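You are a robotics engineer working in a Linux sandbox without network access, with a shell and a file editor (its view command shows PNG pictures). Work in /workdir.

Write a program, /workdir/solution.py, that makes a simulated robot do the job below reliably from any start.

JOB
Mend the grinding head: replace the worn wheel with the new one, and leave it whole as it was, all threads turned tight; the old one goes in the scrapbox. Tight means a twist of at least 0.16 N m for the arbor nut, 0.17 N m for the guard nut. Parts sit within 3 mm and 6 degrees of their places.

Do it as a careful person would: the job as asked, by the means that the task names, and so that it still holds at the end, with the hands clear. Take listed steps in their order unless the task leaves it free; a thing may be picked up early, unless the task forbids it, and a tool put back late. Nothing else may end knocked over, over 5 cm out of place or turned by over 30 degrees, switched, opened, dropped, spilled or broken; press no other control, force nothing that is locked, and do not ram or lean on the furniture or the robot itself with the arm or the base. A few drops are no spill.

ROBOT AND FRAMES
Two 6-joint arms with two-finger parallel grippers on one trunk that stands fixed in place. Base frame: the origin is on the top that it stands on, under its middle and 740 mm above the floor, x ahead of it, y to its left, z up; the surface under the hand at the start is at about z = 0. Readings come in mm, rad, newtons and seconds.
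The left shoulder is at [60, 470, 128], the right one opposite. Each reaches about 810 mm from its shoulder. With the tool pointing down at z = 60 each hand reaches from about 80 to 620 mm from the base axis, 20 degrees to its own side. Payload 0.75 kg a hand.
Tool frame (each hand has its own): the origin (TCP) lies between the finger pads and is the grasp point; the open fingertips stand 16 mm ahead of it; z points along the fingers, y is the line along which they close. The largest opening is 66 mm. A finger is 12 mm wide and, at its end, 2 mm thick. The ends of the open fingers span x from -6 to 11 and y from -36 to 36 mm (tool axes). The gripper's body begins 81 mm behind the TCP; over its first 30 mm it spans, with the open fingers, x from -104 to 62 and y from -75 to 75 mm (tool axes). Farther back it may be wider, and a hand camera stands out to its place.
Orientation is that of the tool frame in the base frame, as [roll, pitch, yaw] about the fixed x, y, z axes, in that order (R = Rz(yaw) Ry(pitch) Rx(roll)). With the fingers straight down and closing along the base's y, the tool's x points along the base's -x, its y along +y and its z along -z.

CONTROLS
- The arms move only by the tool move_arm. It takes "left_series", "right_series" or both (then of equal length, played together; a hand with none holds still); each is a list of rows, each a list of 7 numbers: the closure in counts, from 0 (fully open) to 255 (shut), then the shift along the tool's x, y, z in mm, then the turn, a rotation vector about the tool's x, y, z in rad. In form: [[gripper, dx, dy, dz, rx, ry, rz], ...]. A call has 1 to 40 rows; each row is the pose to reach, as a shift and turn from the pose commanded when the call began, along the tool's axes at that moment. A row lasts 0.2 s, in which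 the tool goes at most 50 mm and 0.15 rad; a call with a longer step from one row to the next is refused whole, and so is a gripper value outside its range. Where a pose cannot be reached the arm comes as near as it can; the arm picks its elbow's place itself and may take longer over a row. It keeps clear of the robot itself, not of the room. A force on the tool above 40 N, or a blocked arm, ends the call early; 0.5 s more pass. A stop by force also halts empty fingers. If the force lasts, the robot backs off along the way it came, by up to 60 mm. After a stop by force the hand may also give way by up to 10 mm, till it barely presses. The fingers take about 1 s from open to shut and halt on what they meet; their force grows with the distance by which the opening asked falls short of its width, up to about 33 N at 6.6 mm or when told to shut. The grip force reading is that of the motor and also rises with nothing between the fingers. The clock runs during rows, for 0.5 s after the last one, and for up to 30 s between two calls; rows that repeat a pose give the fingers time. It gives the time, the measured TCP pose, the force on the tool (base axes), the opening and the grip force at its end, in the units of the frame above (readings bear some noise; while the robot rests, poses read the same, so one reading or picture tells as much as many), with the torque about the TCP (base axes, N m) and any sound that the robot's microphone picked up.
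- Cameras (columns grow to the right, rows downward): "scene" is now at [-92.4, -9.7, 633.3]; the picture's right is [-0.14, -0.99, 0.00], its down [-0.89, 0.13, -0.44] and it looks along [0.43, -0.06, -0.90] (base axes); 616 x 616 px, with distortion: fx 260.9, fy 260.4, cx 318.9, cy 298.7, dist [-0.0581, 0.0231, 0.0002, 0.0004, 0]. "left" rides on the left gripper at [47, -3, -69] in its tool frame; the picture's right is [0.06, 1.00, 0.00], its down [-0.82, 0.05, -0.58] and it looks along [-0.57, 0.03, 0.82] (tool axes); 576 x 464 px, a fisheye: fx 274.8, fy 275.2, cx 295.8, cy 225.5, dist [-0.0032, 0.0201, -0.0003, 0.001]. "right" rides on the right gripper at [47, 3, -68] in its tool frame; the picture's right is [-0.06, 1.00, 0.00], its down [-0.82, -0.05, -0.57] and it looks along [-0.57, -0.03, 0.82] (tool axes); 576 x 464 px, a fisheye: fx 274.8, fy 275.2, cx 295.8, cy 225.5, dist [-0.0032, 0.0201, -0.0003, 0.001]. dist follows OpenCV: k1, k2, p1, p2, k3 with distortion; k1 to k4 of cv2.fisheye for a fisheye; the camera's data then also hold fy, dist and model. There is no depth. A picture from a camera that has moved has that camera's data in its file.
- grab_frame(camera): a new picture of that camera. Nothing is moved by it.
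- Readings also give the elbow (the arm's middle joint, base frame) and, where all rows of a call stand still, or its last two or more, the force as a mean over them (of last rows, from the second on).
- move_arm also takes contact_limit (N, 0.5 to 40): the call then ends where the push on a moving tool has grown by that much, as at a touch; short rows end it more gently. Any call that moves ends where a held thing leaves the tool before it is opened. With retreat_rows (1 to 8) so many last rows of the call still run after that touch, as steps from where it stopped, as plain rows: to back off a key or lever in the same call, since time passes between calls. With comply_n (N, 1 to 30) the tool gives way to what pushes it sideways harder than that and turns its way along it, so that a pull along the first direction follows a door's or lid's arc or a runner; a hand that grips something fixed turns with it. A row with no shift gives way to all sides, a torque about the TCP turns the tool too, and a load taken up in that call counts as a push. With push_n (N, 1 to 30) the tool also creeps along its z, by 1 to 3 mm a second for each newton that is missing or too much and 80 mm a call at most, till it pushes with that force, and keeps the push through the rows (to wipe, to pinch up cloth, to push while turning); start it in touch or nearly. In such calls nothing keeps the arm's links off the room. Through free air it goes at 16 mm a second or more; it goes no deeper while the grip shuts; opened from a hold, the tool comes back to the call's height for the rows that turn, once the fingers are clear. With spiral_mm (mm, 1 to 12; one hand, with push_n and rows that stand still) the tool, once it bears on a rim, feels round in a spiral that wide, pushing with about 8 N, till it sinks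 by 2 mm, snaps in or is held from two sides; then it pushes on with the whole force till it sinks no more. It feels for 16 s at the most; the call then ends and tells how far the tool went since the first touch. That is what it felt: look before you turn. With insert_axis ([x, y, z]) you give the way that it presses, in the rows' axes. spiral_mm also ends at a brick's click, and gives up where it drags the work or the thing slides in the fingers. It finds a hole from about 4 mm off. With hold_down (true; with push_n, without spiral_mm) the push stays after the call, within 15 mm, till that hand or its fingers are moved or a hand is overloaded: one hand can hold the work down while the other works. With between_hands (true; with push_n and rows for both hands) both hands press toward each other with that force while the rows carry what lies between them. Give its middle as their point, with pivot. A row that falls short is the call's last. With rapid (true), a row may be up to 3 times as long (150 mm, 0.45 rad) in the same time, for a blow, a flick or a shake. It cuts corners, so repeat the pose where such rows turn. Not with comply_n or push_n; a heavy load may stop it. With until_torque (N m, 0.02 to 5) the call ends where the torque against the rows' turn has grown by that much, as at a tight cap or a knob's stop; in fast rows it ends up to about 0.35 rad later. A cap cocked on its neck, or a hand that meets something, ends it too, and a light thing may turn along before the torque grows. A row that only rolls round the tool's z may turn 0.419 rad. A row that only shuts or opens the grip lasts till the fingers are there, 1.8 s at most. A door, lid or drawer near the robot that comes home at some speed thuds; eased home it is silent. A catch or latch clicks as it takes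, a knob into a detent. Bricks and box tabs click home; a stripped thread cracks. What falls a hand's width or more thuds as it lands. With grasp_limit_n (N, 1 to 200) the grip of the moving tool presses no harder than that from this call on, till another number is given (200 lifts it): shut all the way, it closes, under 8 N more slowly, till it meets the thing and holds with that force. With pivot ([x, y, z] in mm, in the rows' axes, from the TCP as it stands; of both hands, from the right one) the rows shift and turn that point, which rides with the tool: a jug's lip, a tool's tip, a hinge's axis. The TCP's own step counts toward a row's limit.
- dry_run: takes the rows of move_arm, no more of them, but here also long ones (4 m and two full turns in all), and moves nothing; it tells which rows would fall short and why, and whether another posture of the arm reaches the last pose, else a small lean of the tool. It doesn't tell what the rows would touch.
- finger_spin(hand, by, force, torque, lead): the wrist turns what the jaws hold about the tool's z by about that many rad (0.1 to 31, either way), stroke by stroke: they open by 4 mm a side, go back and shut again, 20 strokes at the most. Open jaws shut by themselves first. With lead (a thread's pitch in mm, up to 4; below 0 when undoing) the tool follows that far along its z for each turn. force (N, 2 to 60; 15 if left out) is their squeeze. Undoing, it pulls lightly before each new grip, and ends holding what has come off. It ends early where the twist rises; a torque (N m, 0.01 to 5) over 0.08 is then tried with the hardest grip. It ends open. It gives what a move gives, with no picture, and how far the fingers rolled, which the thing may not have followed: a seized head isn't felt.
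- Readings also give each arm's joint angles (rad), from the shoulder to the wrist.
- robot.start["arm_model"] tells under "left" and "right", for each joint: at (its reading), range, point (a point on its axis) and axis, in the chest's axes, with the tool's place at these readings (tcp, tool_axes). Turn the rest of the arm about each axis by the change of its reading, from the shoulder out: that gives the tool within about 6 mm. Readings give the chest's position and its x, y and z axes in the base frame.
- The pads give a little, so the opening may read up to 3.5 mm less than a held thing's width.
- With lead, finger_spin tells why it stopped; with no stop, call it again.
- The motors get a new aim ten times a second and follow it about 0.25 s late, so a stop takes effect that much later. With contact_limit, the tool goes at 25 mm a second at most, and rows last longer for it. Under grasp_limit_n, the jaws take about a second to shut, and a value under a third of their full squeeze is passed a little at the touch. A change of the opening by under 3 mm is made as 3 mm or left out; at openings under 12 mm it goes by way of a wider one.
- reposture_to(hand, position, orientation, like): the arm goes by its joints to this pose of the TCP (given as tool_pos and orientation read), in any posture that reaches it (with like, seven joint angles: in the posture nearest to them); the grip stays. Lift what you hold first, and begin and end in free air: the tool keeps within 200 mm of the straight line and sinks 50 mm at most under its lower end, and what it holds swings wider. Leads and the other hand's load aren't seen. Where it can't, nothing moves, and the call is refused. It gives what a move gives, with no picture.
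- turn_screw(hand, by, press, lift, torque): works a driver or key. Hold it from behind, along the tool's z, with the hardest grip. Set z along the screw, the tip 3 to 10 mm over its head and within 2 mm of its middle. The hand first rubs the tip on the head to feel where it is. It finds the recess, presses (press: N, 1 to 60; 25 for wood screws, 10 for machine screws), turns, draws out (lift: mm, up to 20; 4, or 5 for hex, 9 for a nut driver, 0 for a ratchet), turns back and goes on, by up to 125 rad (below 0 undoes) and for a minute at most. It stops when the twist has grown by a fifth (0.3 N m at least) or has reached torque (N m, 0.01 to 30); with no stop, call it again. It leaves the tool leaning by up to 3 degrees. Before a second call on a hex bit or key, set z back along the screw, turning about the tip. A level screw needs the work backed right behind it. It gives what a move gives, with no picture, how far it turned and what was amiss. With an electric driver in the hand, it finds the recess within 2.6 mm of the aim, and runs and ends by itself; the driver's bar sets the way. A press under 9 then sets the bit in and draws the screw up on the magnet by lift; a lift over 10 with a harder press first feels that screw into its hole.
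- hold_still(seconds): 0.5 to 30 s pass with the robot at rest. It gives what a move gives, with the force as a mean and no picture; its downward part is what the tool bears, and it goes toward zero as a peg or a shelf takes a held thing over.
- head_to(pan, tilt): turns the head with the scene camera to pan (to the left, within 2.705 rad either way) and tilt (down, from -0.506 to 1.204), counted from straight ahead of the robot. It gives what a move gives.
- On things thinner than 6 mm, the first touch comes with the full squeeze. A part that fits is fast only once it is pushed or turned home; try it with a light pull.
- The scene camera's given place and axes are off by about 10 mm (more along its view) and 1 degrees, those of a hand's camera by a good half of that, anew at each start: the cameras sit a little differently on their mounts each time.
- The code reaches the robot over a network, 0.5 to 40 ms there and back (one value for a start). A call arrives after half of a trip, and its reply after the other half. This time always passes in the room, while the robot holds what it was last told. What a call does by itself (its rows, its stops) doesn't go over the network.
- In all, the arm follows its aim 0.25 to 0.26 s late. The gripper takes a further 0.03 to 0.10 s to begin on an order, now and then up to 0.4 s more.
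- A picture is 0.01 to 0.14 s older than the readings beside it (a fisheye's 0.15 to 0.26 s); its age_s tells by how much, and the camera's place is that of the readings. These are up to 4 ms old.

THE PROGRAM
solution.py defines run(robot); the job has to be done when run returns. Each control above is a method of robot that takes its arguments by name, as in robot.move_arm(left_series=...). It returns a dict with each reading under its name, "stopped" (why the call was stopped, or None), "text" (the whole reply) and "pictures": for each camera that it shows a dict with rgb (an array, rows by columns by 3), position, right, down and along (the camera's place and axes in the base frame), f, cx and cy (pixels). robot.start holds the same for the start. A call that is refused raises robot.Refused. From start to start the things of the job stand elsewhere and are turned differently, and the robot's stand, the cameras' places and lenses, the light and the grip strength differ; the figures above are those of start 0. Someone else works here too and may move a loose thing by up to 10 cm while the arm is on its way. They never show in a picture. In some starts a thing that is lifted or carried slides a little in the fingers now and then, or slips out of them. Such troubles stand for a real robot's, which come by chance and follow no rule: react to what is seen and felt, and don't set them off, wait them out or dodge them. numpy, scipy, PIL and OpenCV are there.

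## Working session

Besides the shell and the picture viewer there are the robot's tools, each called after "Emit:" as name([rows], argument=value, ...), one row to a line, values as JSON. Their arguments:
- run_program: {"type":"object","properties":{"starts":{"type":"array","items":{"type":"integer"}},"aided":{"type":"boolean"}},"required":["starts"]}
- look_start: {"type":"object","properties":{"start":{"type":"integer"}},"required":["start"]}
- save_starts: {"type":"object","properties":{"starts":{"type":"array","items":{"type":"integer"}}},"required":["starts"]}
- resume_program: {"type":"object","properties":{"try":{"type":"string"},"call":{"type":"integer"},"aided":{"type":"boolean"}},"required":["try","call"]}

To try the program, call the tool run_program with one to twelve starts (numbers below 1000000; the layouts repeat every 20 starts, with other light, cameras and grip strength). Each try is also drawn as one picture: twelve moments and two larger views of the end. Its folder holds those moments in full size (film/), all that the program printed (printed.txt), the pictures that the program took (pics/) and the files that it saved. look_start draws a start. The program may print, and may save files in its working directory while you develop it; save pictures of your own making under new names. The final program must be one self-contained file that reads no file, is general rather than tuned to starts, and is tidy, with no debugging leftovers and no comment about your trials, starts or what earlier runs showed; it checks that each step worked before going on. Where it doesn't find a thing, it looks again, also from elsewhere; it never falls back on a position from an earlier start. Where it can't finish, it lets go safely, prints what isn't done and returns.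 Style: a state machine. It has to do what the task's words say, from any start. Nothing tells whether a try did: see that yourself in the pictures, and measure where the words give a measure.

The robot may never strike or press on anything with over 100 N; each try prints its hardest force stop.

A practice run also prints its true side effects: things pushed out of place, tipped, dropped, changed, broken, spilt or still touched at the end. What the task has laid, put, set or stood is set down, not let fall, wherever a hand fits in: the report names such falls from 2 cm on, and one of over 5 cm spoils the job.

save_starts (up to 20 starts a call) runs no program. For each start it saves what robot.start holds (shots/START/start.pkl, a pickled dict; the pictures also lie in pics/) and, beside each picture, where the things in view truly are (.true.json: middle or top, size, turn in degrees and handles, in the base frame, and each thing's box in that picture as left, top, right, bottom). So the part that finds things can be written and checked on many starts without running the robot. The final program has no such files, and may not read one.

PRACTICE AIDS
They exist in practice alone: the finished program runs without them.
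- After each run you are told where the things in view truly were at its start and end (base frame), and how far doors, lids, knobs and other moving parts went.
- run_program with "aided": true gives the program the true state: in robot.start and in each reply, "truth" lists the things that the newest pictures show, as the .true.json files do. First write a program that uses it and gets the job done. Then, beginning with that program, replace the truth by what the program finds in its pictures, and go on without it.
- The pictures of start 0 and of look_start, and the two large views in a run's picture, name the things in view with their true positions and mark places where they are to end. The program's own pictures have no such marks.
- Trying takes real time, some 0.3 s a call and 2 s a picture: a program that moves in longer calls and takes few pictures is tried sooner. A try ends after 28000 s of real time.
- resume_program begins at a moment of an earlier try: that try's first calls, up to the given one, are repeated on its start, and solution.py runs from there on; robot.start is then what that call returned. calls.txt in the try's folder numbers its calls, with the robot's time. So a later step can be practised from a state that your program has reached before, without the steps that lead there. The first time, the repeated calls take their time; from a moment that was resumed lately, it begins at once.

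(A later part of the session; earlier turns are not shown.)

```bash
cd /workdir; cat src/c_vision.py
```

```text
# ---------------------------------------------------------------- pictures

FINGER_EDGES = np.array([[[6.2, 0, 16], [-0.8, 0, 16]], [[-3.1, 0.35, 11.75], [-25.5, 6.6, -50.2]],
                         [[9.05, 3.45, 12.45], [16.8, 20.4, -26.25]], [[9.95, 6.5, -43.1], [16.15, 7.35, -49.7]],
                         [[12.7, 7.6, -55.55], [5.2, 7.35, -55.6]], [[-18.85, 7.75, -62.2], [-18.95, 7.75, -68.5]]])
FINGER_EDGE_POINTS = (6, 30, 20, 8, 8, 8)
FINGER_EDGE_SIDES = (1, 1, -1, 1, 1, 1)
FINGER_OUTLINE = np.array([[8.5, 0, 16], [-1.7, 0, 16], [-26, 6.6, -51], [-26, 7, -57], [-19, 7.7, -62], [-19, 8, -72],
                           [0, 20, -85], [18, 28, -72], [18, 28, -59], [25, 28, -52], [24, 28, -44], [18.5, 24, -35]])
HUE_FIRST = np.eye(3) - 0.2
FAINT = 0.5


class View:
    """One picture, with its lens and the camera's pose as the robot reads it."""

    def __init__(self, picture):
        self.image = cv2.GaussianBlur(picture['rgb'].astype(np.float32), (0, 0), 0.8)
        self.focal = np.array([picture['f'], picture['fy']])
        self.centre = np.array([picture['cx'], picture['cy']])
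        self.dist, self.fisheye = np.array(picture['dist']), picture['model'] == 'fisheye'
        axes = np.array([picture['right'], picture['down'], picture['along']]).T
        self.read_pose = pose(Rotation.from_matrix(axes).as_matrix(), picture['position'])
        self.camera = self.read_pose
        self.free = np.zeros(self.image.shape[:2], np.uint8)
        self.free[4:-4, 4:-4] = 1

    def stretch(self, r):
        k, r2 = self.dist, r * r
        return 1 + r2 * (k[0] + r2 * (k[1] + (r2 * (k[2] + r2 * k[3]) if self.fisheye else 0)))

    def project(self, points):
        side = norm(points[..., :2]) + 1e-9
        angle = np.arctan2(side, points[..., 2])
        r = angle if self.fisheye else np.tan(np.minimum(angle, 1.2))
        return points[..., :2] * (r * self.stretch(r) / side)[..., None] * self.focal + self.centre

    def rays(self, pixels):
        flat = (np.asarray(pixels, float) - self.centre) / self.focal
        r = seen = norm(flat) + 1e-9
        for _ in range(8):
            r = seen / self.stretch(r)
        angle = r if self.fisheye else np.arctan(r)
        return np.concatenate([flat * (np.sin(angle) / seen)[..., None], np.cos(angle)[..., None]], -1)

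    def on_level(self, pixels, z):
        rays, eye = self.rays(pixels) @ self.camera[:3, :3].T, self.camera[:3, 3]
        return eye + rays * ((z - eye[2]) / np.minimum(rays[..., 2], -1e-3))[..., None]

    def normals(self, points, tangents):
        pixels = self.project(points)
        along = self.project(points + 0.05 * tangents) - pixels
        along /= norm(along)[:, None] + 1e-12
        return pixels, np.c_[-along[:, 1], along[:, 0]]

    def sensitivity(self, points, normals):
        """How far an edge moves across itself, in pixels, for each mm that its point moves."""
        here = self.project(points)
        return np.stack([((self.project(points + step) - here) * normals).sum(1) / 1e-3
                         for step in np.eye(3) * 1e-3], 1)

    def hide_fingers(self, mount, opening):
        self.free[:] = 0
        cv2.circle(self.free, tuple(int(c) for c in self.centre), 280, 1, -1)
        self.free[:4] = self.free[-30:] = self.free[:, :4] = self.free[:, -4:] = 0
        outline = np.linspace(FINGER_OUTLINE, np.roll(FINGER_OUTLINE, -1, 0), 8, axis=1).reshape(-1, 3)
        for side in (-1, 1):
            pixels = self.project(apply(inv(mount), (outline + [0, opening / 2, 0]) * [1, side, 1]))
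            cv2.fillPoly(self.free, [pixels.round().astype(np.int32)], 0)
            cv2.polylines(self.free, [pixels.round().astype(np.int32)], True, 0, 7)

    def is_free(self, pixels):
        return sample(self.free, pixels[None], cv2.INTER_NEAREST)[0] > 0

    def find_edges(self, pixels, normals, steps, reach):
        """Offset across each edge to the best change of colour like steps (zero: any change), and how good it is."""
        offsets = np.arange(-reach - 3, reach + 4)
        profile = sample(self.image, pixels[:, None] + offsets[None, :, None] * normals[:, None])
        slope = norm(profile[:, 4:-2] - profile[:, 2:-4])
        shade = np.log(profile + 8) @ HUE_FIRST
        change = (shade[:, 5:-1] + shade[:, 6:] - shade[:, :-6] - shade[:, 1:-5]) / 2
        score = np.where(steps.any(1)[:, None], likeness(change, steps[:, None]), 1) * np.clip(slope / 15, 0, 1)
        score[:, 1:-1] *= (slope[:, 1:-1] >= slope[:, :-2]) & (slope[:, 1:-1] >= slope[:, 2:])
        score[:, [0, -1]] = 0
        best = np.clip(np.argmax(score * np.exp(-0.5 * (offsets[3:-3] / reach) ** 2), 1), 1, 2 * reach - 1)
        before, top, after = (slope[np.arange(len(best)), best + i] for i in (-1, 0, 1))
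        fine = np.clip(0.5 * (before - after) / np.minimum(before - 2 * top + after, -1e-9), -1, 1)
        return best - reach + fine, score[np.arange(len(best)), best]


def sample(image, pixels, mode=cv2.INTER_LINEAR):
    return cv2.remap(image, pixels.astype(np.float32), None, mode, borderMode=cv2.BORDER_REPLICATE)


def likeness(change, steps):
    """How well each change of shade agrees with the expected step of colour, from 0 to 1."""
    wanted = steps @ HUE_FIRST
    size = norm(wanted) + 1e-9
    along = (change * wanted).sum(-1) / size
    return np.clip(along / size / 0.6, 0, 1) * np.clip((along / (norm(change) + 1e-6) - 0.3) / 0.5, 0, 1)


def same_hue(one, other):
    change = one - other
    return norm(change - change.mean(-1, keepdims=True)) < 0.3


def robust_step(jacobian, offsets, scores, reach, state, stiffness):
    """The change of state that brings the edges onto those found, held by the prior's stiffness; and its spread."""
    step = np.zeros(len(state))
    for scale in np.maximum(reach / np.array([1, 2, 4, 6, 6]), 0.7):
        weights = scores / (1 + ((offsets - jacobian @ step) / scale) ** 2) ** 2 / max(1, scale) ** 2
        spread = np.linalg.inv(jacobian.T @ (jacobian * weights[:, None]) + stiffness)
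        step = spread @ (jacobian.T @ (weights * offsets) - stiffness @ state)
    return step, spread


def fit_mount(view, given, opening):
    """The camera's true pose in the tool's frame, from the edges of the open fingers; and the share that fits."""
    lines = [(np.linspace(*edge + [0, opening / 2, 0], count) * [1, side, 1],
              np.tile((edge[1] - edge[0]) * [1, side, 1] * side * inward, (count, 1)) / norm(edge[1] - edge[0]))
             for side in (-1, 1) for edge, count, inward in zip(FINGER_EDGES, FINGER_EDGE_POINTS, FINGER_EDGE_SIDES)]
    points, tangents = (np.vstack(column) for column in zip(*lines))
    local = apply(inv(given), points)
    _, normals = view.normals(local, tangents @ given[:3, :3])
    shade = np.log(cv2.GaussianBlur(view.image.mean(2), (0, 0), 2.5) + 10)
    gradient = np.dstack([cv2.Sobel(shade, -1, 1, 0), cv2.Sobel(shade, -1, 0, 1)])
    shifts = np.mgrid[-13:13.1:1, -13:13.1:1, -24:24.1:2].reshape(3, -1).T
    contrast = (sample(gradient, view.project(local[None, ::2] - shifts[:, None])) * normals[::2]).sum(2)
    state = np.r_[shifts[np.clip(contrast, -1, 0.8).mean(1).argmax()], 0, 0, 0]
    stiffness = np.diag(np.array([8, 8, 15, 0.012, 0.012, 0.012]) ** -2.0)
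    for reach in (7, 5, 4, 3, 3):
        mount = given @ twist(state)
        local = apply(inv(mount), points)
        pixels, normals = view.normals(local, tangents @ mount[:3, :3])
        offsets, scores = view.find_edges(pixels, normals, np.full((len(points), 3), 0.7), reach)
        inside = view.is_free(pixels) & (norm(pixels - view.centre) < 282)
        moves = view.sensitivity(local, normals)
        jacobian = -np.c_[moves, np.cross(local, moves)]
        state = state + robust_step(jacobian, offsets, scores * inside, reach, state, stiffness)[0]
    return given @ twist(state), np.mean(((np.abs(offsets) < 0.7) & (scores > 0.2))[inside])


def cast(parts, frames, rays):
    """Material and distance of what each ray from the camera meets first; frames are the parts' poses as it sees them."""
    material, distance = np.full(len(rays), WOOD), np.full(len(rays), np.inf)
    with np.errstate(all='ignore'):
        for part, frame in zip(parts, frames):
            origin, local = inv(frame)[:3, 3], rays @ frame[:3, :3]
            for solid in part.solids:
                enter, leave = solid.span(origin, local)
                nearer = (enter <= leave) & (enter > 0) & (enter < distance)
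                material[nearer], distance[nearer] = solid.material, enter[nearer]
    return material, distance


def visible_edges(view, parts, frames, shown, masked=True):
    """Points on the edges of the shown parts that the picture should show, and the colours on their two sides."""
    points, tangents, owner, crease = [], [], [], []
    for index in shown:
        frame = frames[index]
        fallen = isinstance(parts[index], Piece) and not is_upright(view.camera @ frame)
        for solid in parts[index].solids:
            if solid.material not in (WOOD, UNKNOWN):
                line, along = solid.outline(inv(frame)[:3, 3])
                points.append(apply(frame, line))
                tangents.append(along @ frame[:3, :3].T)
                owner += [index] * len(line)
                crease += list(((line[:, 2] > parts[index].top - 0.2) | fallen) & masked)
    points = np.vstack(points)
    pixels, normals = view.normals(points, np.vstack(tangents))
    inside = view.is_free(pixels) | (not masked)
    points, pixels, normals, owner, crease = (np.asarray(a)[inside] for a in (points, pixels, normals, owner, crease))
    beside = pixels[:, None] + np.array([-2.5, -0.25, 0.25, 2.5])[None, :, None] * normals[:, None]
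    material, distance = (a.reshape(-1, 4) for a in cast(parts, frames, view.rays(beside.reshape(-1, 2))))
    keep = ((material[:, 0] == material[:, 1]) & (material[:, 2] == material[:, 3]) & (material != UNKNOWN).all(1)
            & ((material[:, 1] != material[:, 2]) | crease) & (distance[:, 1:3].min(1) > 0.975 * norm(points) - 1))
    return points[keep], pixels[keep], normals[keep], LOG_COLOURS[material[keep, 1:3]], owner[keep]


def search(view, part, postures, middle, radius):
    """Poses, best first, at which the picture shows edges like the part's: its postures, shifted along the bench."""
    shade = (np.log(view.image + 8) @ HUE_FIRST).astype(np.float32)
    tile = np.mgrid[-30:30:2.5, -30:30:2.5].reshape(2, -1).T
    found = []
    for posture in postures:
        centre = apply(posture, part.cloud).mean(0)
        for corner in np.mgrid[30:shade.shape[1]:60, 30:shade.shape[0]:60].reshape(2, -1).T:
            spots = view.on_level(corner + tile, centre[2])
            spots = spots[norm(spots[:, :2] - middle[:2]) < radius]
            if len(spots) == 0:
                continue
            place = shifted(posture, *spots.mean(0) - centre)
            edges = visible_edges(view, [part], [inv(view.camera) @ place], [0], masked=False)
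            if len(edges[0]) < 8:
                continue
            points, _, normals, sides, _ = (a[::len(a) // 60 + 1] for a in edges)
            steps = sides[:, 1] - sides[:, 0]
            pixels = view.project(np.float32(points + ((spots - spots.mean(0)) @ view.camera[:3, :3])[:, None]))
            before, after = sample(shade, pixels - 2 * normals), sample(shade, pixels + 2 * normals)
            credible = (norm(steps) > FAINT) | (same_hue(before, sides[:, 0]) & same_hue(after, sides[:, 1]))
            free = sample(view.free, pixels, cv2.INTER_NEAREST)
            scores = (likeness(after - before, steps) * credible * free).sum(1)
            scores = scores / (0.7 * free.sum(1) + 0.3 * len(points))
            found.append((scores.max(), shifted(posture, *spots[scores.argmax()] - centre)))
    return [place for score, place in sorted(found, key=lambda item: -item[0]) if score > 0.2]


class Fit:
    """Moves the camera and the loose parts until the edges of the shown parts lie on those in the picture.

    poses gives each part's pose: in the head's frame, or in the camera's for the part named as held.
    loose gives for each part that may move its spread along and about the head's axes, or its own if it is held.
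    """

    def __init__(self, view, poses, shown, loose, camera_spread, reaches, held=None, first_guess=None):
        parts = list(poses)
        movers = list(loose)
        axes = [np.eye(6) if p is held else np.kron(np.eye(2), poses[p][:3, :3]) for p in movers]
        stiffness = block_diag(np.linalg.inv(camera_spread),
                               *[a.T @ np.diag(np.array(loose[p]) ** -2.0) @ a for p, a in zip(movers, axes)])
        state = np.zeros(len(stiffness))
        if first_guess is not None:
            state[:6] = first_guess
        self.found, self.expected = dict.fromkeys(parts, 0), dict.fromkeys(parts, 0)
        spread = np.linalg.inv(stiffness)
        for reach in (*reaches, None):
            self.shift, self.spread = state[:6], spread[:6, :6]
            self.camera = view.camera @ twist(self.shift)
            self.poses = dict(poses)
            self.poses.update({p: poses[p] @ twist(state[6 * i + 6:6 * i + 12]) for i, p in enumerate(movers)})
            frames = [self.poses[p] if p is held else inv(self.camera) @ self.poses[p] for p in parts]
            points, pixels, normals, sides, owner = visible_edges(view, parts, frames, [parts.index(p) for p in shown])
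            if len(points) < 8:
                return
            offsets, scores = view.find_edges(pixels, normals, sides[:, 1] - sides[:, 0], reach or 3)
            if reach is None:
                break
            moves = view.sensitivity(points, normals)
            jacobian = np.zeros((len(points), len(state)))
            jacobian[:, :6] = -np.c_[moves, np.cross(points, moves)]
            if held in poses:
                jacobian[owner == parts.index(held), :6] = 0
            for i, part in enumerate(movers):
                mine, frame = owner == parts.index(part), frames[parts.index(part)]
                local = moves[mine] @ frame[:3, :3]
                jacobian[mine, 6 * i + 6:6 * i + 12] = np.c_[local, np.cross(apply(inv(frame), points[mine]), local)]
            step, spread = robust_step(jacobian, offsets, scores, reach, state, stiffness)
            state = state + step
        good = (np.abs(offsets) < 1.3) & (scores > 0.3)
        for index, part in enumerate(parts):
            self.found[part], self.expected[part] = int(good[owner == index].sum()), int((owner == index).sum())

    def evidence(self, part):
        return self.found[part] - 0.35 * self.expected[part]

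    def share(self, *parts):
        """The share of these parts' edges that were found."""
        return sum(self.found[p] for p in parts) / (sum(self.expected[p] for p in parts) + 8)
```

```bash
cd /workdir; cat src/d_arm.py
```

```text
# ---------------------------------------------------------------- arms

JOINTS = [0, 1, 3, 4, 5, 6]
SAG = np.array([[0, 0, -0.008, 0, 0, 0], [0, -4.7e-5, 0, 0, 0, 0]])
FRICTION = np.array([[0.0017, 0.0052, 0.0065, 0.0015, 0.003, 0.0028], [0, 3.1e-5, 0, 0, 0, 0]])
WRIST_RANGE = 2.75
REACH = 0.991
EASY_REACH = 0.972
TOUCH = 5.0
FULL_OPENING = 66.0
SHUT = 255
ERROR_SPREAD = np.r_[0.04, 0.02, 0.02, 0.06, 0.04, 0.06, 0.015, 0.015, 12, 12, 3, 0.4, 0.3, 0.5, 0.004, 0.004]
LOCAL_SPREAD = np.array([0.5, 0.5, 0.6, 0.003, 0.003, 0.003])


class Link:
    """The robot's controls, with the newest readings."""

    def __init__(self, robot):
        self.robot, self.readings = robot, robot.start

    def call(self, control, **arguments):
        reply = getattr(self.robot, control)(**arguments)
        if 'left_tool_pos' in reply:
            self.readings = reply
        return reply

    def picture(self, camera):
        return View(self.call('grab_frame', camera=camera)['pictures'][camera])


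class Arm:
    """One arm. A Kalman filter learns from the pictures how its true pose differs from the read one.

    The filter's state: six joint offsets, the flex of shoulder and elbow, the shift of the base, the tool's shift
    and lean, and a remainder that only holds near the last picture.
    """

    def __init__(self, link, side, base):
        self.link, self.side, self.base = link, side, base
        model = link.robot.start['arm_model'][side]
        chest = pose(np.array(link.readings['chest axes']).T, link.readings['chest position'])
        self.zero, self.limits = np.array(model['at'])[JOINTS], np.array(model['range'])[JOINTS]
        self.pivots = apply(chest, np.array(model['point'])[JOINTS])
        self.axes = np.array(model['axis'])[JOINTS] @ chest[:3, :3].T
        self.axes /= norm(self.axes)[:, None]
        self.home = chest @ pose(Rotation.from_matrix(np.array(model['tool_axes']).T).as_matrix(), model['tcp'])
        self.length = norm(self.pivots[2] - self.pivots[1]) + norm(self.pivots[4] - self.pivots[2])
        self.hand = norm(self.home[:3, 3] - self.pivots[4])
        self.error = np.zeros(22)
        self.error_spread = np.diag(np.r_[ERROR_SPREAD, LOCAL_SPREAD] ** 2)
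        self.seen_at = self.joints()
        self.lead, self.push = np.zeros(6), np.zeros(6)
        self.closure, self.mount, self.load, self.corrected = 0, None, None, False

    @property
    def shoulder(self):
        return apply(self.base, self.pivots[1]) + self.error[8:11]

    def read(self, name):
        return self.link.readings[f'{self.side}_{name}']

    def read_pose(self):
        return pose(Rotation.from_euler('xyz', self.read('orientation')).as_matrix(), self.read('tool_pos'))

    def forward(self, joints):
        """The tool's pose in the base frame for these joint readings, and how it moves with each."""
        frame, axes, pivots = np.eye(4), [], []
        for axis, pivot, angle in zip(self.axes, self.pivots, joints - self.zero):
            axes.append(frame[:3, :3] @ axis)
            pivots.append(apply(frame, pivot))
            turn = rot(axis * angle)
            frame = frame @ pose(turn, pivot - turn @ pivot)
        frame = frame @ self.home
        return frame, np.c_[np.cross(axes, frame[:3, 3] - np.array(pivots)), axes].T

    def joints(self):
        """The joint readings, refined by the finer reading of the tool's pose."""
        joints = np.array(self.read('joint angles'))[JOINTS]
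        frame, jacobian = self.forward(joints)
        weights = np.array([0.2, 0.2, 0.2, 0.002, 0.002, 0.002]) ** -2.0
        return joints + np.linalg.solve(jacobian.T @ (jacobian * weights[:, None]) + np.eye(6) / 0.001 ** 2,
                                        jacobian.T @ (weights * difference(self.read_pose(), frame)))

    def truly(self, joints):
        """The tool's true pose in the head's frame, and how it moves with each number of the filter's state."""
        error = self.error
        lever = self.forward(joints)[1][2, 1:3] / 500
        frame, jacobian = self.forward(joints + error[:6] + np.r_[0, error[6:8] * lever, 0, 0, 0])
        frame = self.base @ frame @ twist(np.r_[error[11:16], 0])
        jacobian = np.kron(np.eye(2), self.base[:3, :3]) @ jacobian
        tool = np.kron(np.eye(2), frame[:3, :3])[:, :5]
        frame = pose(rot(error[19:22]) @ frame[:3, :3], frame[:3, 3] + error[8:11] + error[16:19])
        return frame, np.c_[jacobian, jacobian[:, 1:3] * lever, np.eye(6)[:, :3], tool, np.eye(6)]

    def pose(self):
        return self.truly(self.joints())[0]

    def camera_spread(self):
        """Lets the local remainder fade with the way since the last picture; gives the spread of the camera's pose."""
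        joints = self.joints()
        kept = np.r_[np.ones(16), np.full(6, 0.97 * np.exp(-norm((joints - self.seen_at) * [1, 1, 1, 1, 1, 0.3]) / 0.5))]
        self.seen_at, self.error = joints, self.error * kept
        self.error_spread = self.error_spread * np.outer(kept, kept)
        self.error_spread[16:, 16:] += np.diag(LOCAL_SPREAD ** 2 * (1 - kept[16:] ** 2))
        frame, jacobian = self.truly(joints)
        camera = frame @ self.mount
        carry = np.eye(6)
        carry[:3, 3:] = np.cross(np.eye(3), camera[:3, 3] - frame[:3, 3]).T
        self.seen_through = np.kron(np.eye(2), camera[:3, :3].T) @ carry @ jacobian
        return self.seen_through @ self.error_spread @ self.seen_through.T

    def learn(self, fit):
        before = self.seen_through @ self.error_spread @ self.seen_through.T
        gain = self.error_spread @ self.seen_through.T @ np.linalg.inv(before)
        self.error = self.error + gain @ fit.shift
        self.error_spread = self.error_spread - gain @ (before - fit.spread) @ gain.T
        for _ in range(3):
            frame, jacobian = self.truly(self.seen_at)
            gain = self.error_spread @ jacobian.T @ np.linalg.inv(jacobian @ self.error_spread @ jacobian.T)
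            self.error = self.error + gain @ difference(fit.camera @ inv(self.mount), frame)

    def stretch(self, target):
        """How far the wrist lies from the shoulder at this pose, as a share of the stretched arm."""
        return norm(apply(target, [0, 0, -self.hand]) - self.shoulder) / self.length

    def wrist_joints(self, target):
        """About how far the forearm swings, the wrist bends and the hand rolls at this pose."""
        offset = apply(target, [0, 0, -self.hand]) - self.shoulder
        dip = np.arccos(min(1.0, self.stretch(target))) - np.arcsin(offset[2] / norm(offset))
        forearm = tipped(np.arctan2(offset[1], offset[0]), dip)
        ahead, aside, over = target[:3, 2] @ forearm
        swing, bend = np.arctan2(aside, -over), np.arctan2(np.hypot(aside, over), ahead)
        across = target[:3, 1] @ forearm @ rot([swing, 0, 0]) @ rot([0, bend, 0])
        return swing, bend, np.arctan2(across[2], across[1])

    def bends_to(self, target, leeway=0.0):
        swing, bend, roll = self.wrist_joints(target)
        return abs(swing) < 1.8 + 4 * leeway and 0.25 - leeway < bend < 2.05 + leeway and abs(roll) < WRIST_RANGE + 2 * leeway

    def reaches(self, target):
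        return self.stretch(target) < REACH and self.bends_to(target)

    def solve(self, target, joints):
        for _ in range(40):
            frame, jacobian = self.truly(joints)
            miss = difference(target, frame)
            if norm(miss[:3]) < 0.01 and norm(miss[3:]) < 1e-4:
                return joints
            step = np.linalg.solve(jacobian[:, :6], miss)
            joints = joints + step * min(1.0, 0.3 / np.abs(step).max())
            joints[2] = max(joints[2], self.limits[2, 0])
        raise Trouble(f'the {self.side} arm does not reach that far')

    def bearing(self, frame):
        return np.arctan2(*(frame[:2, 3] - self.shoulder[:2])[::-1])

    def wrist(self, frame):
        """The roll of the wrist that this pose takes."""
        return wrap(self.bearing(frame) - heading(frame))

    def line(self, start, target, stride):
        """Poses along the straight way, turning the way that the wrist allows."""
        turn = wrap(self.bearing(target) - self.bearing(start)) - self.wrist(target) + self.wrist(start)
        lean = rotvec(spun(start, turn)[:3, :3].T @ target[:3, :3])
        shift = target[:3, 3] - start[:3, 3]
        count = int(np.ceil(max(norm(shift) / stride, (abs(turn) + norm(lean)) / 0.11, 1)))
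        return [pose(spun(start, share * turn)[:3, :3] @ rot(share * lean), start[:3, 3] + share * shift)
                for share in np.arange(1, count + 1) / count]

    def dead_band(self, joints):
        """Middle and half width of the band in which a joint does not follow its aim; both grow with the reach."""
        lever = np.array([1, abs(self.forward(joints)[1][2, 1])])
        return lever @ SAG, lever @ FRICTION

    def send(self, rows, **options):
        """Plays the rows. Gives whether a limit on the torque ended them; any other stop is a trouble."""
        stopped = self.link.call('move_arm', **{f'{self.side}_series': rows}, **options)['stopped'] or ''
        if stopped:
            self.lead, self.push = -self.dead_band(self.joints())[0], np.zeros(6)
        if self.load and ('left the tool' in stopped or self.read('opening') < self.load.width - 6):
            piece, self.load = self.load, None
            piece.holder, piece.pose, piece.lost = None, self.pose() @ piece.pose, True
            raise Trouble(f'the {piece.name} slipped out of the fingers')
        if stopped and 'torque grew' not in stopped:
            raise Trouble(f'the {self.side} arm was stopped: {stopped}')
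        return bool(stopped)

    def note_aim(self, joints, pressing):
        """Keeps book of how far the joints' aims are ahead of them: within their friction, and beyond it."""
        now = self.joints()
        friction = self.dead_band(now)[1]
        self.lead = np.clip(joints - now, -friction, friction)
        self.push = (joints - now - self.lead) * pressing

    def move(self, *targets, stride=22.0, pressing=False):
        """Goes through the targets in straight lines. Each joint's aim leads by its friction, so that it keeps to the way.

        A pressing move keeps up the push that the last one left; any other lets it off.
        """
        joints = self.joints()
        aim = self.forward(joints + self.dead_band(joints)[0] + self.lead + self.push)[0]
        lead, push, aims = self.lead, self.push * pressing, []
        for start, target in zip((self.pose(), *targets), targets):
            for frame in self.line(start, target, stride):
                last, joints = joints, self.solve(frame, joints)
                sag, friction = self.dead_band(joints)
                lead = np.clip(lead + 10 * (joints - last), -friction, friction)
                aims.append(self.forward(joints + sag + lead + push)[0])
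            aims.append(aims[-1])
        for first in range(0, len(aims), 40):
            chunk = aims[first:first + 40]
            self.send([[self.closure, *untwist(inv(aim) @ frame).tolist()] for frame in chunk])
            aim = chunk[-1]
        self.note_aim(joints + lead + push, pressing)

    def settle(self, target, within=0.6, tries=6):
        """Corrects the pose until the tool is at the target."""
        for _ in range(tries):
            if self.miss(target) < within:
                return
            self.move(target, stride=7.0)
        if self.miss(target) > within + 4:
            raise Trouble(f'the {self.side} hand does not get to its place')

    def miss(self, target):
        miss = difference(target, self.pose())
        return max(norm(miss[:2]), 0.6 * abs(miss[2]), 60 * norm(miss[3:]))

    def lift(self, height):
        self.move(self.raised(self.pose(), height, REACH), stride=6.0)

    def raised(self, frame, height, limit):
        """The pose that much higher, or as high as the arm reaches."""
        while height > 0 and self.stretch(shifted(frame, z=height)) > limit:
            height -= 2
        return shifted(frame, z=max(0, height))

    def lower(self, target, guided=-np.inf):
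        """Steps down until the hand bears on something, then eases off. Gives how far over the target that is.

        Below the height guided the hand goes where the pin leads it.
        """
        unloaded = None
        for _ in range(60):
            now = self.pose()
            over = now[2, 3] - target[2, 3]
            if over < -6:
                break
            step = shifted(target, z=over - np.clip(over / 3, 1.5, 5))
            if now[2, 3] < guided:
                step[:2, 3] = now[:2, 3]
            self.move(step, pressing=True)
            force = self.read('contact_force')[2]
            unloaded = min(force, 2.0) if unloaded is None else unloaded
            if force > unloaded + TOUCH:
                break
        self.move(self.pose())
        return self.pose()[2, 3] - target[2, 3]

    def aim_fingers(self, opening):
        self.closure = SHUT if opening is None else max(0, int(round(SHUT * (1 - opening / FULL_OPENING))))

    def grip(self, opening=None):
        """Opens the fingers to that width, or shuts them; gives the width that they end at."""
        self.aim_fingers(opening)
        self.roll(0.0)
        return self.read('opening')

    def roll(self, angle, sink=0.0, step=0.41, **options):
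        """Turns the tool about its own axis while it sinks along it; a positive angle tightens a thread."""
        joints = self.joints()
        frame, jacobian = self.forward(joints)
        aim = joints + self.lead + self.push + np.linalg.solve(jacobian, np.r_[sink * frame[:3, 2], 0, 0, 0])
        shares = [*np.linspace(0, 1, int(abs(angle) / step) + 2), 1]
        stopped = self.send([[self.closure, 0, 0, sink * share, 0, 0, angle * share] for share in shares], **options)
        if not stopped:
            self.note_aim(np.r_[aim[:5], self.joints()[5]], True)
        return stopped
```

```bash
cd /workdir; cat src/e_cell.py
```

```text
# ---------------------------------------------------------------- the bench

ON_BENCH = [6, 6, 0.3, 0.003, 0.003, 0.08]
FALLEN = [6, 6, 1.5, 0.1, 0.1, 0.2]
ON_PIN = [0.7, 0.7, 0.6, 0.02, 0.02, 0.02]
ON_THREAD = [0.7, 0.7, 4, 0.02, 0.02, 0.02]
AS_GRIPPED = [0.5, 0.3, 3, 0.008, 0.012, 0.01]
IN_HAND = [3, 0.5, 3, 0.03, 0.08, 0.05]
FIXED = np.eye(6) * 1e-8
SCENE_SPREAD = np.diag([8, 8, 12, 0.02, 0.02, 0.02]) ** 2
SEEN = 0.42
SURE = 0.55
HAND_BOXES = np.array([[[30, -18, -111], [66, 18, -54]], [[-50, -76, -125], [35, 76, -81]],
                       [[-106, -40, -111], [-50, 40, -81]], [[-125, -40, -135], [-50, 40, -111]],
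                       [[-50, -50, -245], [50, 50, -125]]], float)
HAND_CORNERS = np.array([[66, 0, -54], [-106, 0, -81], [-125, 0, -111]], float)
FINGER_BOXES = np.array([[[-5, 0, 8], [10, 6, 16]], [[-10, 0, -5], [13, 11, 8]],
                         [[-19, 0, -30], [18, 22, -5]], [[-27, 0, -81], [26, 30, -30]]], float)
FINGERTIP = 16.0


def turns(level, yaws, lean=np.eye(4)):
    return [at(0, 0, level, yaw) @ lean for yaw in yaws]


def gap(points, boxes):
    """How far the nearest point lies outside the boxes."""
    return np.maximum(boxes[:, None, 0] - points, points - boxes[:, None, 1]).max(2).min(initial=100)


def boxes_of(solids):
    return np.array([[solid.low, solid.high] for solid in solids])


def freedom(part, place):
    """How far a part may be from that place."""
    if part.is_on_pin(place):
        return ON_THREAD if part.pitch else ON_PIN
    return FALLEN if isinstance(part, Piece) and not is_upright(place) else ON_BENCH


class Sight:
    """A picture of a hand's camera, on which places of one part are tried. It also measures the held piece."""

    def __init__(self, arm, part, standing):
        self.arm, self.part, self.view = arm, part, arm.link.picture(arm.side)
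        self.view.hide_fingers(arm.mount, arm.read('opening'))
        self.spread = arm.camera_spread()
        self.view.camera = arm.pose() @ arm.mount
        self.poses = {other: other.pose for other in standing}
        self.anchors = [other for other in standing if other.seated and other is not part]
        if arm.load:
            self.measure_load(arm.load)
            self.poses[arm.load] = inv(arm.mount) @ arm.load.pose

    def measure_load(self, piece):
        """Measures how the held piece lies in the fingers: as it was gripped, or slid down, or else anyhow."""
        def best_of(places, spread):
            fits = [Fit(self.view, {**self.poses, piece: inv(self.arm.mount) @ place}, [piece], {piece: spread}, FIXED,
                        (8, 5, 3, 3), piece) for place in places]
            return max(fits, key=lambda fit: fit.evidence(piece))

        fit = best_of([shifted(piece.gripped, z=z) for z in (0, 3, 6, 9)], AS_GRIPPED if piece.round else IN_HAND)
        if fit.share(piece) < SEEN + 0.1:
            leaning = best_of([twist([x, 0, z, roll, pitch, 0]) @ piece.gripped for x in (-3, 3) for z in (0, 5)
                               for roll, pitch in ((0, -0.2), (0, 0.2), (-0.2, 0), (0.2, 0))], IN_HAND)
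            fit = leaning if leaning.share(piece) > fit.share(piece) + 0.15 else fit
        if fit.share(piece) > SEEN:
            piece.pose = self.arm.mount @ fit.poses[piece]

    def fit(self, place=None, reaches=(12, 8, 5, 3), first_guess=None):
        if place is None:
            return Fit(self.view, self.poses, self.anchors, {}, self.spread, reaches, self.arm.load, first_guess)
        return Fit(self.view, {**self.poses, self.part: place}, self.anchors + [self.part],
                   {self.part: freedom(self.part, place)}, self.spread, reaches, self.arm.load)

    def adopt(self, fit, seen):
        """Corrects the arm by the fit, and the part too if it was seen."""
        part = self.part
        if seen:
            part.move_to(fit.poses[part])
        if fit.share(*self.anchors, *[part] * seen) > 0.3:
            self.arm.learn(fit)
            self.arm.corrected = True


class Cell:
    """The bench as the program knows it: what stands where, how to see it, and how to get about."""

    def __init__(self, robot):
        self.link = Link(robot)
        self.head = Part('grinding head', HEAD, np.eye(4))
        self.left_nut = Piece('left guard nut', GUARD_NUT, POST_Y, 110, STUD_TOP, 24.4, 11.1, 19, pitch=1.0)
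        self.right_nut = Piece('right guard nut', GUARD_NUT, -POST_Y, 110, STUD_TOP, 24.4, 11.1, 19, pitch=1.0)
        self.guard = Piece('guard', GUARD, 0, 105, STUD_TOP, 25.4, 22, 24)
        self.arbor_nut = Piece('arbor nut', ARBOR_NUT, 0, 75, SPINDLE_TOP, 30, 12.5, 19.5, pitch=1.5)
        self.flange = Piece('flange', FLANGE, 0, 65, SPINDLE_TOP, 36, 5, 17.8)
        self.worn_wheel = Piece('worn wheel', WORN_WHEEL, 0, 45, SPINDLE_TOP, 55, 10, 19)
        self.new_wheel = Piece('new wheel', NEW_WHEEL, 0, 45, SPINDLE_TOP, 56, 10, 19)
        self.box, self.board, self.rest = Part('scrapbox', SCRAPBOX), Part('board', BOARD), Part('guard rest', REST)
        self.leaflet, self.trunk = Part('leaflet', LEAFLET), Part('trunk', TRUNK)
        self.head.seated, self.new_wheel.seated, self.new_wheel.pose = True, False, None
        self.parts = [self.head, self.left_nut, self.right_nut, self.guard, self.arbor_nut, self.flange,
                      self.worn_wheel, self.new_wheel, self.box, self.board, self.rest, self.leaflet, self.trunk]
        self.base, self.scene_mount = np.eye(4), np.eye(4)
        self.arms = [Arm(self.link, side, self.base) for side in ('left', 'right')]

    def standing(self):
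        return [part for part in self.parts if part.pose is not None and not part.holder and not part.lost]

    # ------------------------------------------------------------ seeing

    def survey(self):
        """Calibrates the hand cameras, and finds the head and what stands around it."""
        for arm in self.arms:
            home = self.home(arm)
            arm.move(shifted(home, z=arm.pose()[2, 3] - home[2, 3]), home)
            arm.grip(FULL_OPENING)
            self.calibrate(arm)
        view = self.scene()
        self.find_head(view)
        self.recognise(view, self.leaflet)
        for part in (self.board, self.box, self.new_wheel):
            if not self.recognise(view, part):
                self.find(part)
        self.rest.pose = self.board.pose @ REST_ON_BOARD

    def calibrate(self, arm):
        for _ in range(4):
            view = self.link.picture(arm.side)
            arm.mount, share = fit_mount(view, inv(arm.read_pose()) @ view.read_pose, arm.read('opening'))
            if share > 0.6:
                return
            arm.move(spun(arm.pose(), 0.4))
        raise Trouble(f'the {arm.side} camera does not show the fingers')

    def scene(self):
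        view = self.link.picture('scene')
        view.camera = self.base @ view.read_pose @ self.scene_mount
        return view

    def find_head(self, view):
        """Moves the frame of all work to the head."""
        poses = {part: part.pose for part in self.parts if part.seated}
        fits, camera = [], view.camera
        for place in search(view, self.guard, turns(105, np.arange(-3, 4) * 0.15), apply(self.base, [300, 0, 0]), 350)[:5]:
            view.camera = self.guard.seat @ inv(place) @ camera
            fits.append(Fit(view, poses, poses, {}, SCENE_SPREAD, (4, 3, 3, 3)))
        best = max(fits, key=lambda fit: fit.share(*poses), default=None)
        if best is None or best.share(*poses) < SEEN:
            self.link.call('head_to', pan=np.random.uniform(-0.4, 0.4), tilt=1.1)
            raise Trouble('the grinding head is not in view')
        middle = apply(view.read_pose @ inv(best.camera), [0, 0, 60])
        self.base = inv(at(*middle[:2], 0, heading(view.read_pose @ inv(best.camera))))
        self.scene_mount = inv(self.base @ view.read_pose) @ best.camera
        view.camera, self.trunk.pose = best.camera, self.base
        for arm in self.arms:
            arm.base = self.base

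    def postures(self, part):
        """The ways in which a part may stand, each at the origin of the bench."""
        if part is self.box:
            return turns(0, np.arange(9) * np.pi / 18)
        if part is self.board:
            return turns(0, np.arange(-5, 6) * 0.06)
        if part is self.leaflet:
            return turns(0, np.arange(-5, 6) * 0.09, LEAFLET_LEAN)
        level = (REST_ON_BOARD if part is self.rest else REST_ON_BOARD @ GUARD_ON_REST)[2, 3]
        return turns(level, heading(self.rest.pose) + np.arange(-4, 5) * 0.07)

    def level(self, spot, but=None):
        """The height of what a thing at that point would come to lie on."""
        parts = [part for part in self.standing() if part is not but and (part.seated or part in (self.board, self.box))]
        start = np.r_[spot[:2], spot[2] + 3]
        depth = cast(parts, [shifted(part.pose, *-start) for part in parts], np.array([[1e-6, 1e-6, -1]]))[1][0]
        return max(0.0, start[2] - depth)

    def guesses(self, view, part, middle, radius):
        """Places at which the picture shows something like the part, and at which it could lie in view."""
        if not part.round:
            return search(view, part, self.postures(part), middle, radius)
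        others = [other for other in self.standing() if other is not part]
        frames, points, possible = [inv(view.camera) @ other.pose for other in others], self.obstacles(part), []
        levels = [0, 12] + [other.pose[2, 3] + other.solids[0].high[2] for other in others
                            if other.seated and other in (self.guard, self.worn_wheel, self.new_wheel)]
        postures = [part.laid(rotation, level * UP) for level in levels for rotation in part.postures(4 * (level < 13) * part.lost)]
        for place in search(view, part, postures, middle, radius):
            waist, bottom = part.middle(place), part.bottom(place)
            level, seen_at = self.level(waist, part), apply(inv(view.camera), [waist])
            around = points[(points[:, 2] > level + 3) & (points[:, 2] < level + part.top)]
            if (abs(level - bottom) < 7 and norm(around[:, :2] - waist[:2]).min(initial=99) > part.width / 2 - 6
                    and cast(others, frames, seen_at / norm(seen_at))[1] > norm(seen_at) - 5
                    and sum(norm(part.middle(other) - waist) < 15 for other in possible) < 2):
                possible.append(shifted(place, z=level - bottom))
        return possible

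    def recognise(self, view, part):
        """Looks for the part in a picture of the scene camera."""
        poses = {other: other.pose for other in self.standing()}
        shown = [other for other in poses if other.seated] + [part]
        fits = [Fit(view, {**poses, part: place}, shown, {part: freedom(part, place)}, SCENE_SPREAD / 2, (4, 3, 3, 3))
                for place in self.guesses(view, part, apply(self.base, [280, 0, 0]), 460)[:8]]
        best = max(fits, key=lambda fit: fit.evidence(part), default=None)
        if best is None or best.share(part) < SEEN:
            return False
        part.move_to(best.poses[part])
        return True

    def find(self, part):
        """Looks for the part from one place after another: with the hands and, if it is large, with the scene camera."""
        last = self.head.pose if part.pose is None else part.pose
        spots = [last] + [self.base @ at(x, y, 0) for x in (190, 340) for y in (-280, -90, 100, 290)]
        tries = [partial(self.look_out, part, spot) for spot in sorted(spots, key=lambda spot: apart(spot, last))]
        if np.ptp(part.cloud[:, 0]) > 40:
            tries[1:1] = [partial(self.look_round, part, pan) for pan in (0.0, 0.4, -0.4)]
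        for sees_it in tries:
            part.lost = True
            if sees_it() and (not part.lies_loose(part.pose) or self.examine(part)):
                return
        part.lost = True
        raise Trouble(f'the {part.name} is nowhere in view')

    def look_round(self, part, pan):
        for arm in self.arms:
            self.travel(arm, self.home(arm))
        self.link.call('head_to', pan=pan, tilt=1.15)
        return self.recognise(self.scene(), part)

    def look_out(self, part, spot):
        arm = self.visit([hand_down([*spot[:2, 3], 175], 0)])
        return arm is not None and self.look(arm, part)

    def visit(self, lookouts):
        """Takes a hand, an empty one by choice, to the first of these poses that can be reached; gives its arm."""
        points = self.obstacles()
        for lookout in lookouts:
            for arm in sorted(self.arms, key=lambda arm: arm.stretch(lookout) + bool(arm.load)):
                if (arm.stretch(lookout) < REACH - 0.01 and arm.reaches(lookout)
                        and self.room(lookout, FULL_OPENING, points, arm.load) > 10):
                    self.ready(arm)
                    if not arm.load:
                        arm.aim_fingers(FULL_OPENING)
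                    self.travel(arm, lookout)
                    return arm
        return None

    def examine(self, piece):
        """Tells how a piece lies that may have fallen, by close looks from several sides. Gives whether it is there."""
        rotations = piece.postures(12)
        found, expected = np.zeros((2, len(rotations)))
        for yaw in (0.0, 1.9, -1.9, 1.0, -1.0, 2.8):
            middle = piece.middle(piece.pose)
            arm = self.visit([hand_down(middle + tipped(yaw, 0) @ [-back, 0, height], yaw)
                              for back, height in ((30, 35), (70, 35), (50, 70), (110, 70))])
            if arm is None:
                continue
            sight = Sight(arm, piece, self.standing())
            spot = np.r_[piece.middle(sight.fit(piece.pose).poses[piece])[:2], self.level(middle, piece)]
            fits = [sight.fit(piece.laid(rotation, spot), (8, 5, 3, 3)) for rotation in rotations]
            found += [fit.found[piece] for fit in fits]
            expected += [fit.expected[piece] for fit in fits]
            best = np.argmax(found - 0.5 * expected)
            sight.adopt(fits[best], fits[best].share(piece) > SEEN)
            if expected[best] > 240:
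                break
        return (found / (expected + 20)).max() > SEEN

    def ready(self, arm):
        """Before its first work an arm looks at the head from two sides, to learn how far off its readings are."""
        if not arm.corrected:
            side = 1 if arm.side == 'left' else -1
            for y, yaw in ((100, 0), (80, -0.9)):
                self.travel(arm, hand_down([0, side * y, 180], side * yaw))
                self.look(arm)

    def look(self, arm, part=None):
        """Corrects the arm by a picture of its camera, and measures the held piece and the part, if that is seen."""
        sight = Sight(arm, part, self.standing())
        if arm.corrected:
            fit = sight.fit(sight.poses.get(part))
        else:
            starts = [np.r_[0, 0, 0, x, y, 0] * 0.08 for x in range(-2, 3) for y in range(-2, 3)]
            fit = max((sight.fit(None, (20, 14, 9, 5, 3), start) for start in starts), key=lambda f: f.share(*sight.anchors))
            if fit.share(*sight.anchors) < SEEN:
                raise Trouble(f'the {arm.side} camera does not show the head')
        if part is not None and (part.lost or fit.share(part) < SEEN + 0.2):
            fits = [sight.fit(place) for place in self.other_places(sight.view, part)] + [fit] * (not part.lost)
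            fit = max(fits, key=lambda f: f.evidence(part), default=fit)
        seen = part in fit.poses and fit.share(part) > SEEN
        if seen and part.lost and not part.lies_loose(fit.poses[part]):
            seen = fit.share(part) > SURE
        sight.adopt(fit, seen)
        return seen

    def other_places(self, view, part):
        """Where else a part may be that is not where it was thought to be."""
        if part.lost:
            return part.places_on_pin() + self.guesses(view, part, view.camera[:3, 3], 260)[:12]
        if part.seated:
            return part.places_on_pin()
        around = [shifted(part.pose, *rot([0, 0, turn])[:2, 0] * 12) for turn in np.arange(6) * np.pi / 3]
        return around + (self.guesses(view, part, part.pose[:3, 3], 140)[:5] if is_upright(part.pose) else [])

    # ------------------------------------------------------------ getting about

    def home(self, arm):
        return self.base @ hand_down([230, 380 if arm.side == 'left' else -380, 220], 0)

    def obstacles(self, *but):
        return np.vstack([apply(part.pose, part.cloud) for part in self.standing() if part not in but])

    def room(self, tool, opening, points, load=None):
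        """How far the hand at this pose, with what it holds, keeps from the bench and the points.

        What lies under the fingertips does not count for the fingers.
        """
        fingers = FINGER_BOXES + [0, opening / 2, 0]
        points = points[norm(points[:, :2] - backed(tool, 120)[:2, 3]) < 240]
        local, higher = apply(inv(tool), points), points[:, 2] > backed(tool, -FINGERTIP)[2, 3] - 0.5
        room = min(gap(local, HAND_BOXES), apply(tool, HAND_CORNERS)[:, 2].min(),
                   gap(local[higher], np.vstack([fingers, np.sort(fingers * [1, -1, 1], 1)])))
        return min(room, gap(apply(inv(tool @ load.pose), points), boxes_of(load.solids))) if load else room

    def best_tool(self, arm, tools, opening, lift, but=()):
        """Of these poses of the tool the one with the most room, there and up to lift higher, and the least turning."""
        points, now, options = self.obstacles(*but), arm.pose(), []
        for tool in tools:
            way = [shifted(tool, z=z) for z in (2.5, lift / 2, lift)] + [backed(tool, lift)]
            if all(map(arm.reaches, way)):
                room = min(self.room(frame, opening, points) for frame in way)
                swing, _, roll = arm.wrist_joints(tool)
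                turning = abs(arm.wrist(tool) - arm.wrist(now)) + 0.5 * abs(roll) + 2 * abs(swing)
                if room > 2:
                    options.append((min(room, 16) - 1.5 * turning, tool))
        return max(options, key=lambda option: option[0])[1] if options else None

    def route(self, arm, target):
        """Corners of a short, low way to the target that keeps clear of everything."""
        start, points, opening = arm.pose(), self.obstacles(), arm.read('opening')
        ends = [(end, self.room(end, opening, points, arm.load)) for end in (start, target)]
        longest, known = max(REACH, arm.stretch(start)) + 0.003, {}

        def is_clear(frame):
            wanted = min(12, *(room + 0.4 * apart(frame, end) - 1.5 for end, room in ends))
            over = 8 if min(apart(frame, end) for end, _ in ends) > 5 else 0
            return (arm.stretch(frame) < longest and arm.bends_to(frame, 0.12)
                    and self.room(frame, opening, points, arm.load) >= wanted
                    and self.room(shifted(frame, z=-over), opening, points, arm.load) >= min(wanted, 0))

        def is_open(a, b):
            key = a.tobytes() + b.tobytes()
            if key not in known:
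                frames = arm.line(a, b, 10)
                known[key] = all(map(is_clear, frames[::-5])) and all(map(is_clear, frames))
            return known[key]

        def gates(end):
            return [end] + [hand_down(end[:3, 3], heading(end))] * (not is_level(end))

        detours = [[]] + [[hand_down(end[:3, 3] + size * tipped(angle, 0)[:, 0], heading(end))] for end in (start, target)
                          for size in (28, 90) for angle in np.arange(12) * np.pi / 6]
        ways = [[first, *(arm.raised(frame, max(start[2, 3], target[2, 3]) + rise - frame[2, 3], REACH - 0.005)
                          for frame in (first, *detour, last)), last, target]
                for first in gates(start) for last in gates(target) for rise in range(0, 200, 20) for detour in detours]
        for way in sorted(ways, key=lambda way: 15 * len(way) + sum(norm(np.diff([start[:3, 3]] + [f[:3, 3] for f in way], axis=0)))):
            if is_open(start, way[0]) and is_open(*way[:2]) and all(map(is_open, way[-2::-1], way[:0:-1])):
                return [b for a, b in zip([start] + way, way) if norm(difference(a, b)) > 0.01] or [target]
        raise Trouble(f'the {arm.side} hand finds no free way')

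    def travel(self, arm, target):
        """Takes the hand to the target, once the other one is out of the way."""
        for other in self.arms:
            if other is not arm and apart(other.pose(), self.home(other)) > 40 and apart(target, self.home(arm)) > 1:
                self.travel(other, self.home(other))
        if norm(difference(target, arm.pose()) * [1, 1, 1, 60, 60, 60]) > 1:
            arm.move(*self.route(arm, target))

    def free_spots(self, piece, near):
        """Places on the bench or the board with nothing around them, the nearest first."""
        points = self.obstacles(piece)
        radius = piece.width / 2
        spots = [self.base @ at(x, y, 0) for x in range(110, 420, 15) for y in range(-330, 400, 15)]
        for spot in sorted(spots, key=lambda spot: apart(spot, near)):
            edge = gap(apply(inv(self.board.pose), [[*spot[:2, 3], 5]]), boxes_of(BOARD[:1]) * [1, 1, 100] - [0, 0, 500])
            level = self.level([*spot[:2, 3], BOARD_TOP])
            around = points[points[:, 2] > level + 2]
            if abs(edge) > radius + 20 and norm(around[:, :2] - spot[:2, 3]).min() > radius + 25:
                yield np.r_[spot[:2, 3], level]
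```

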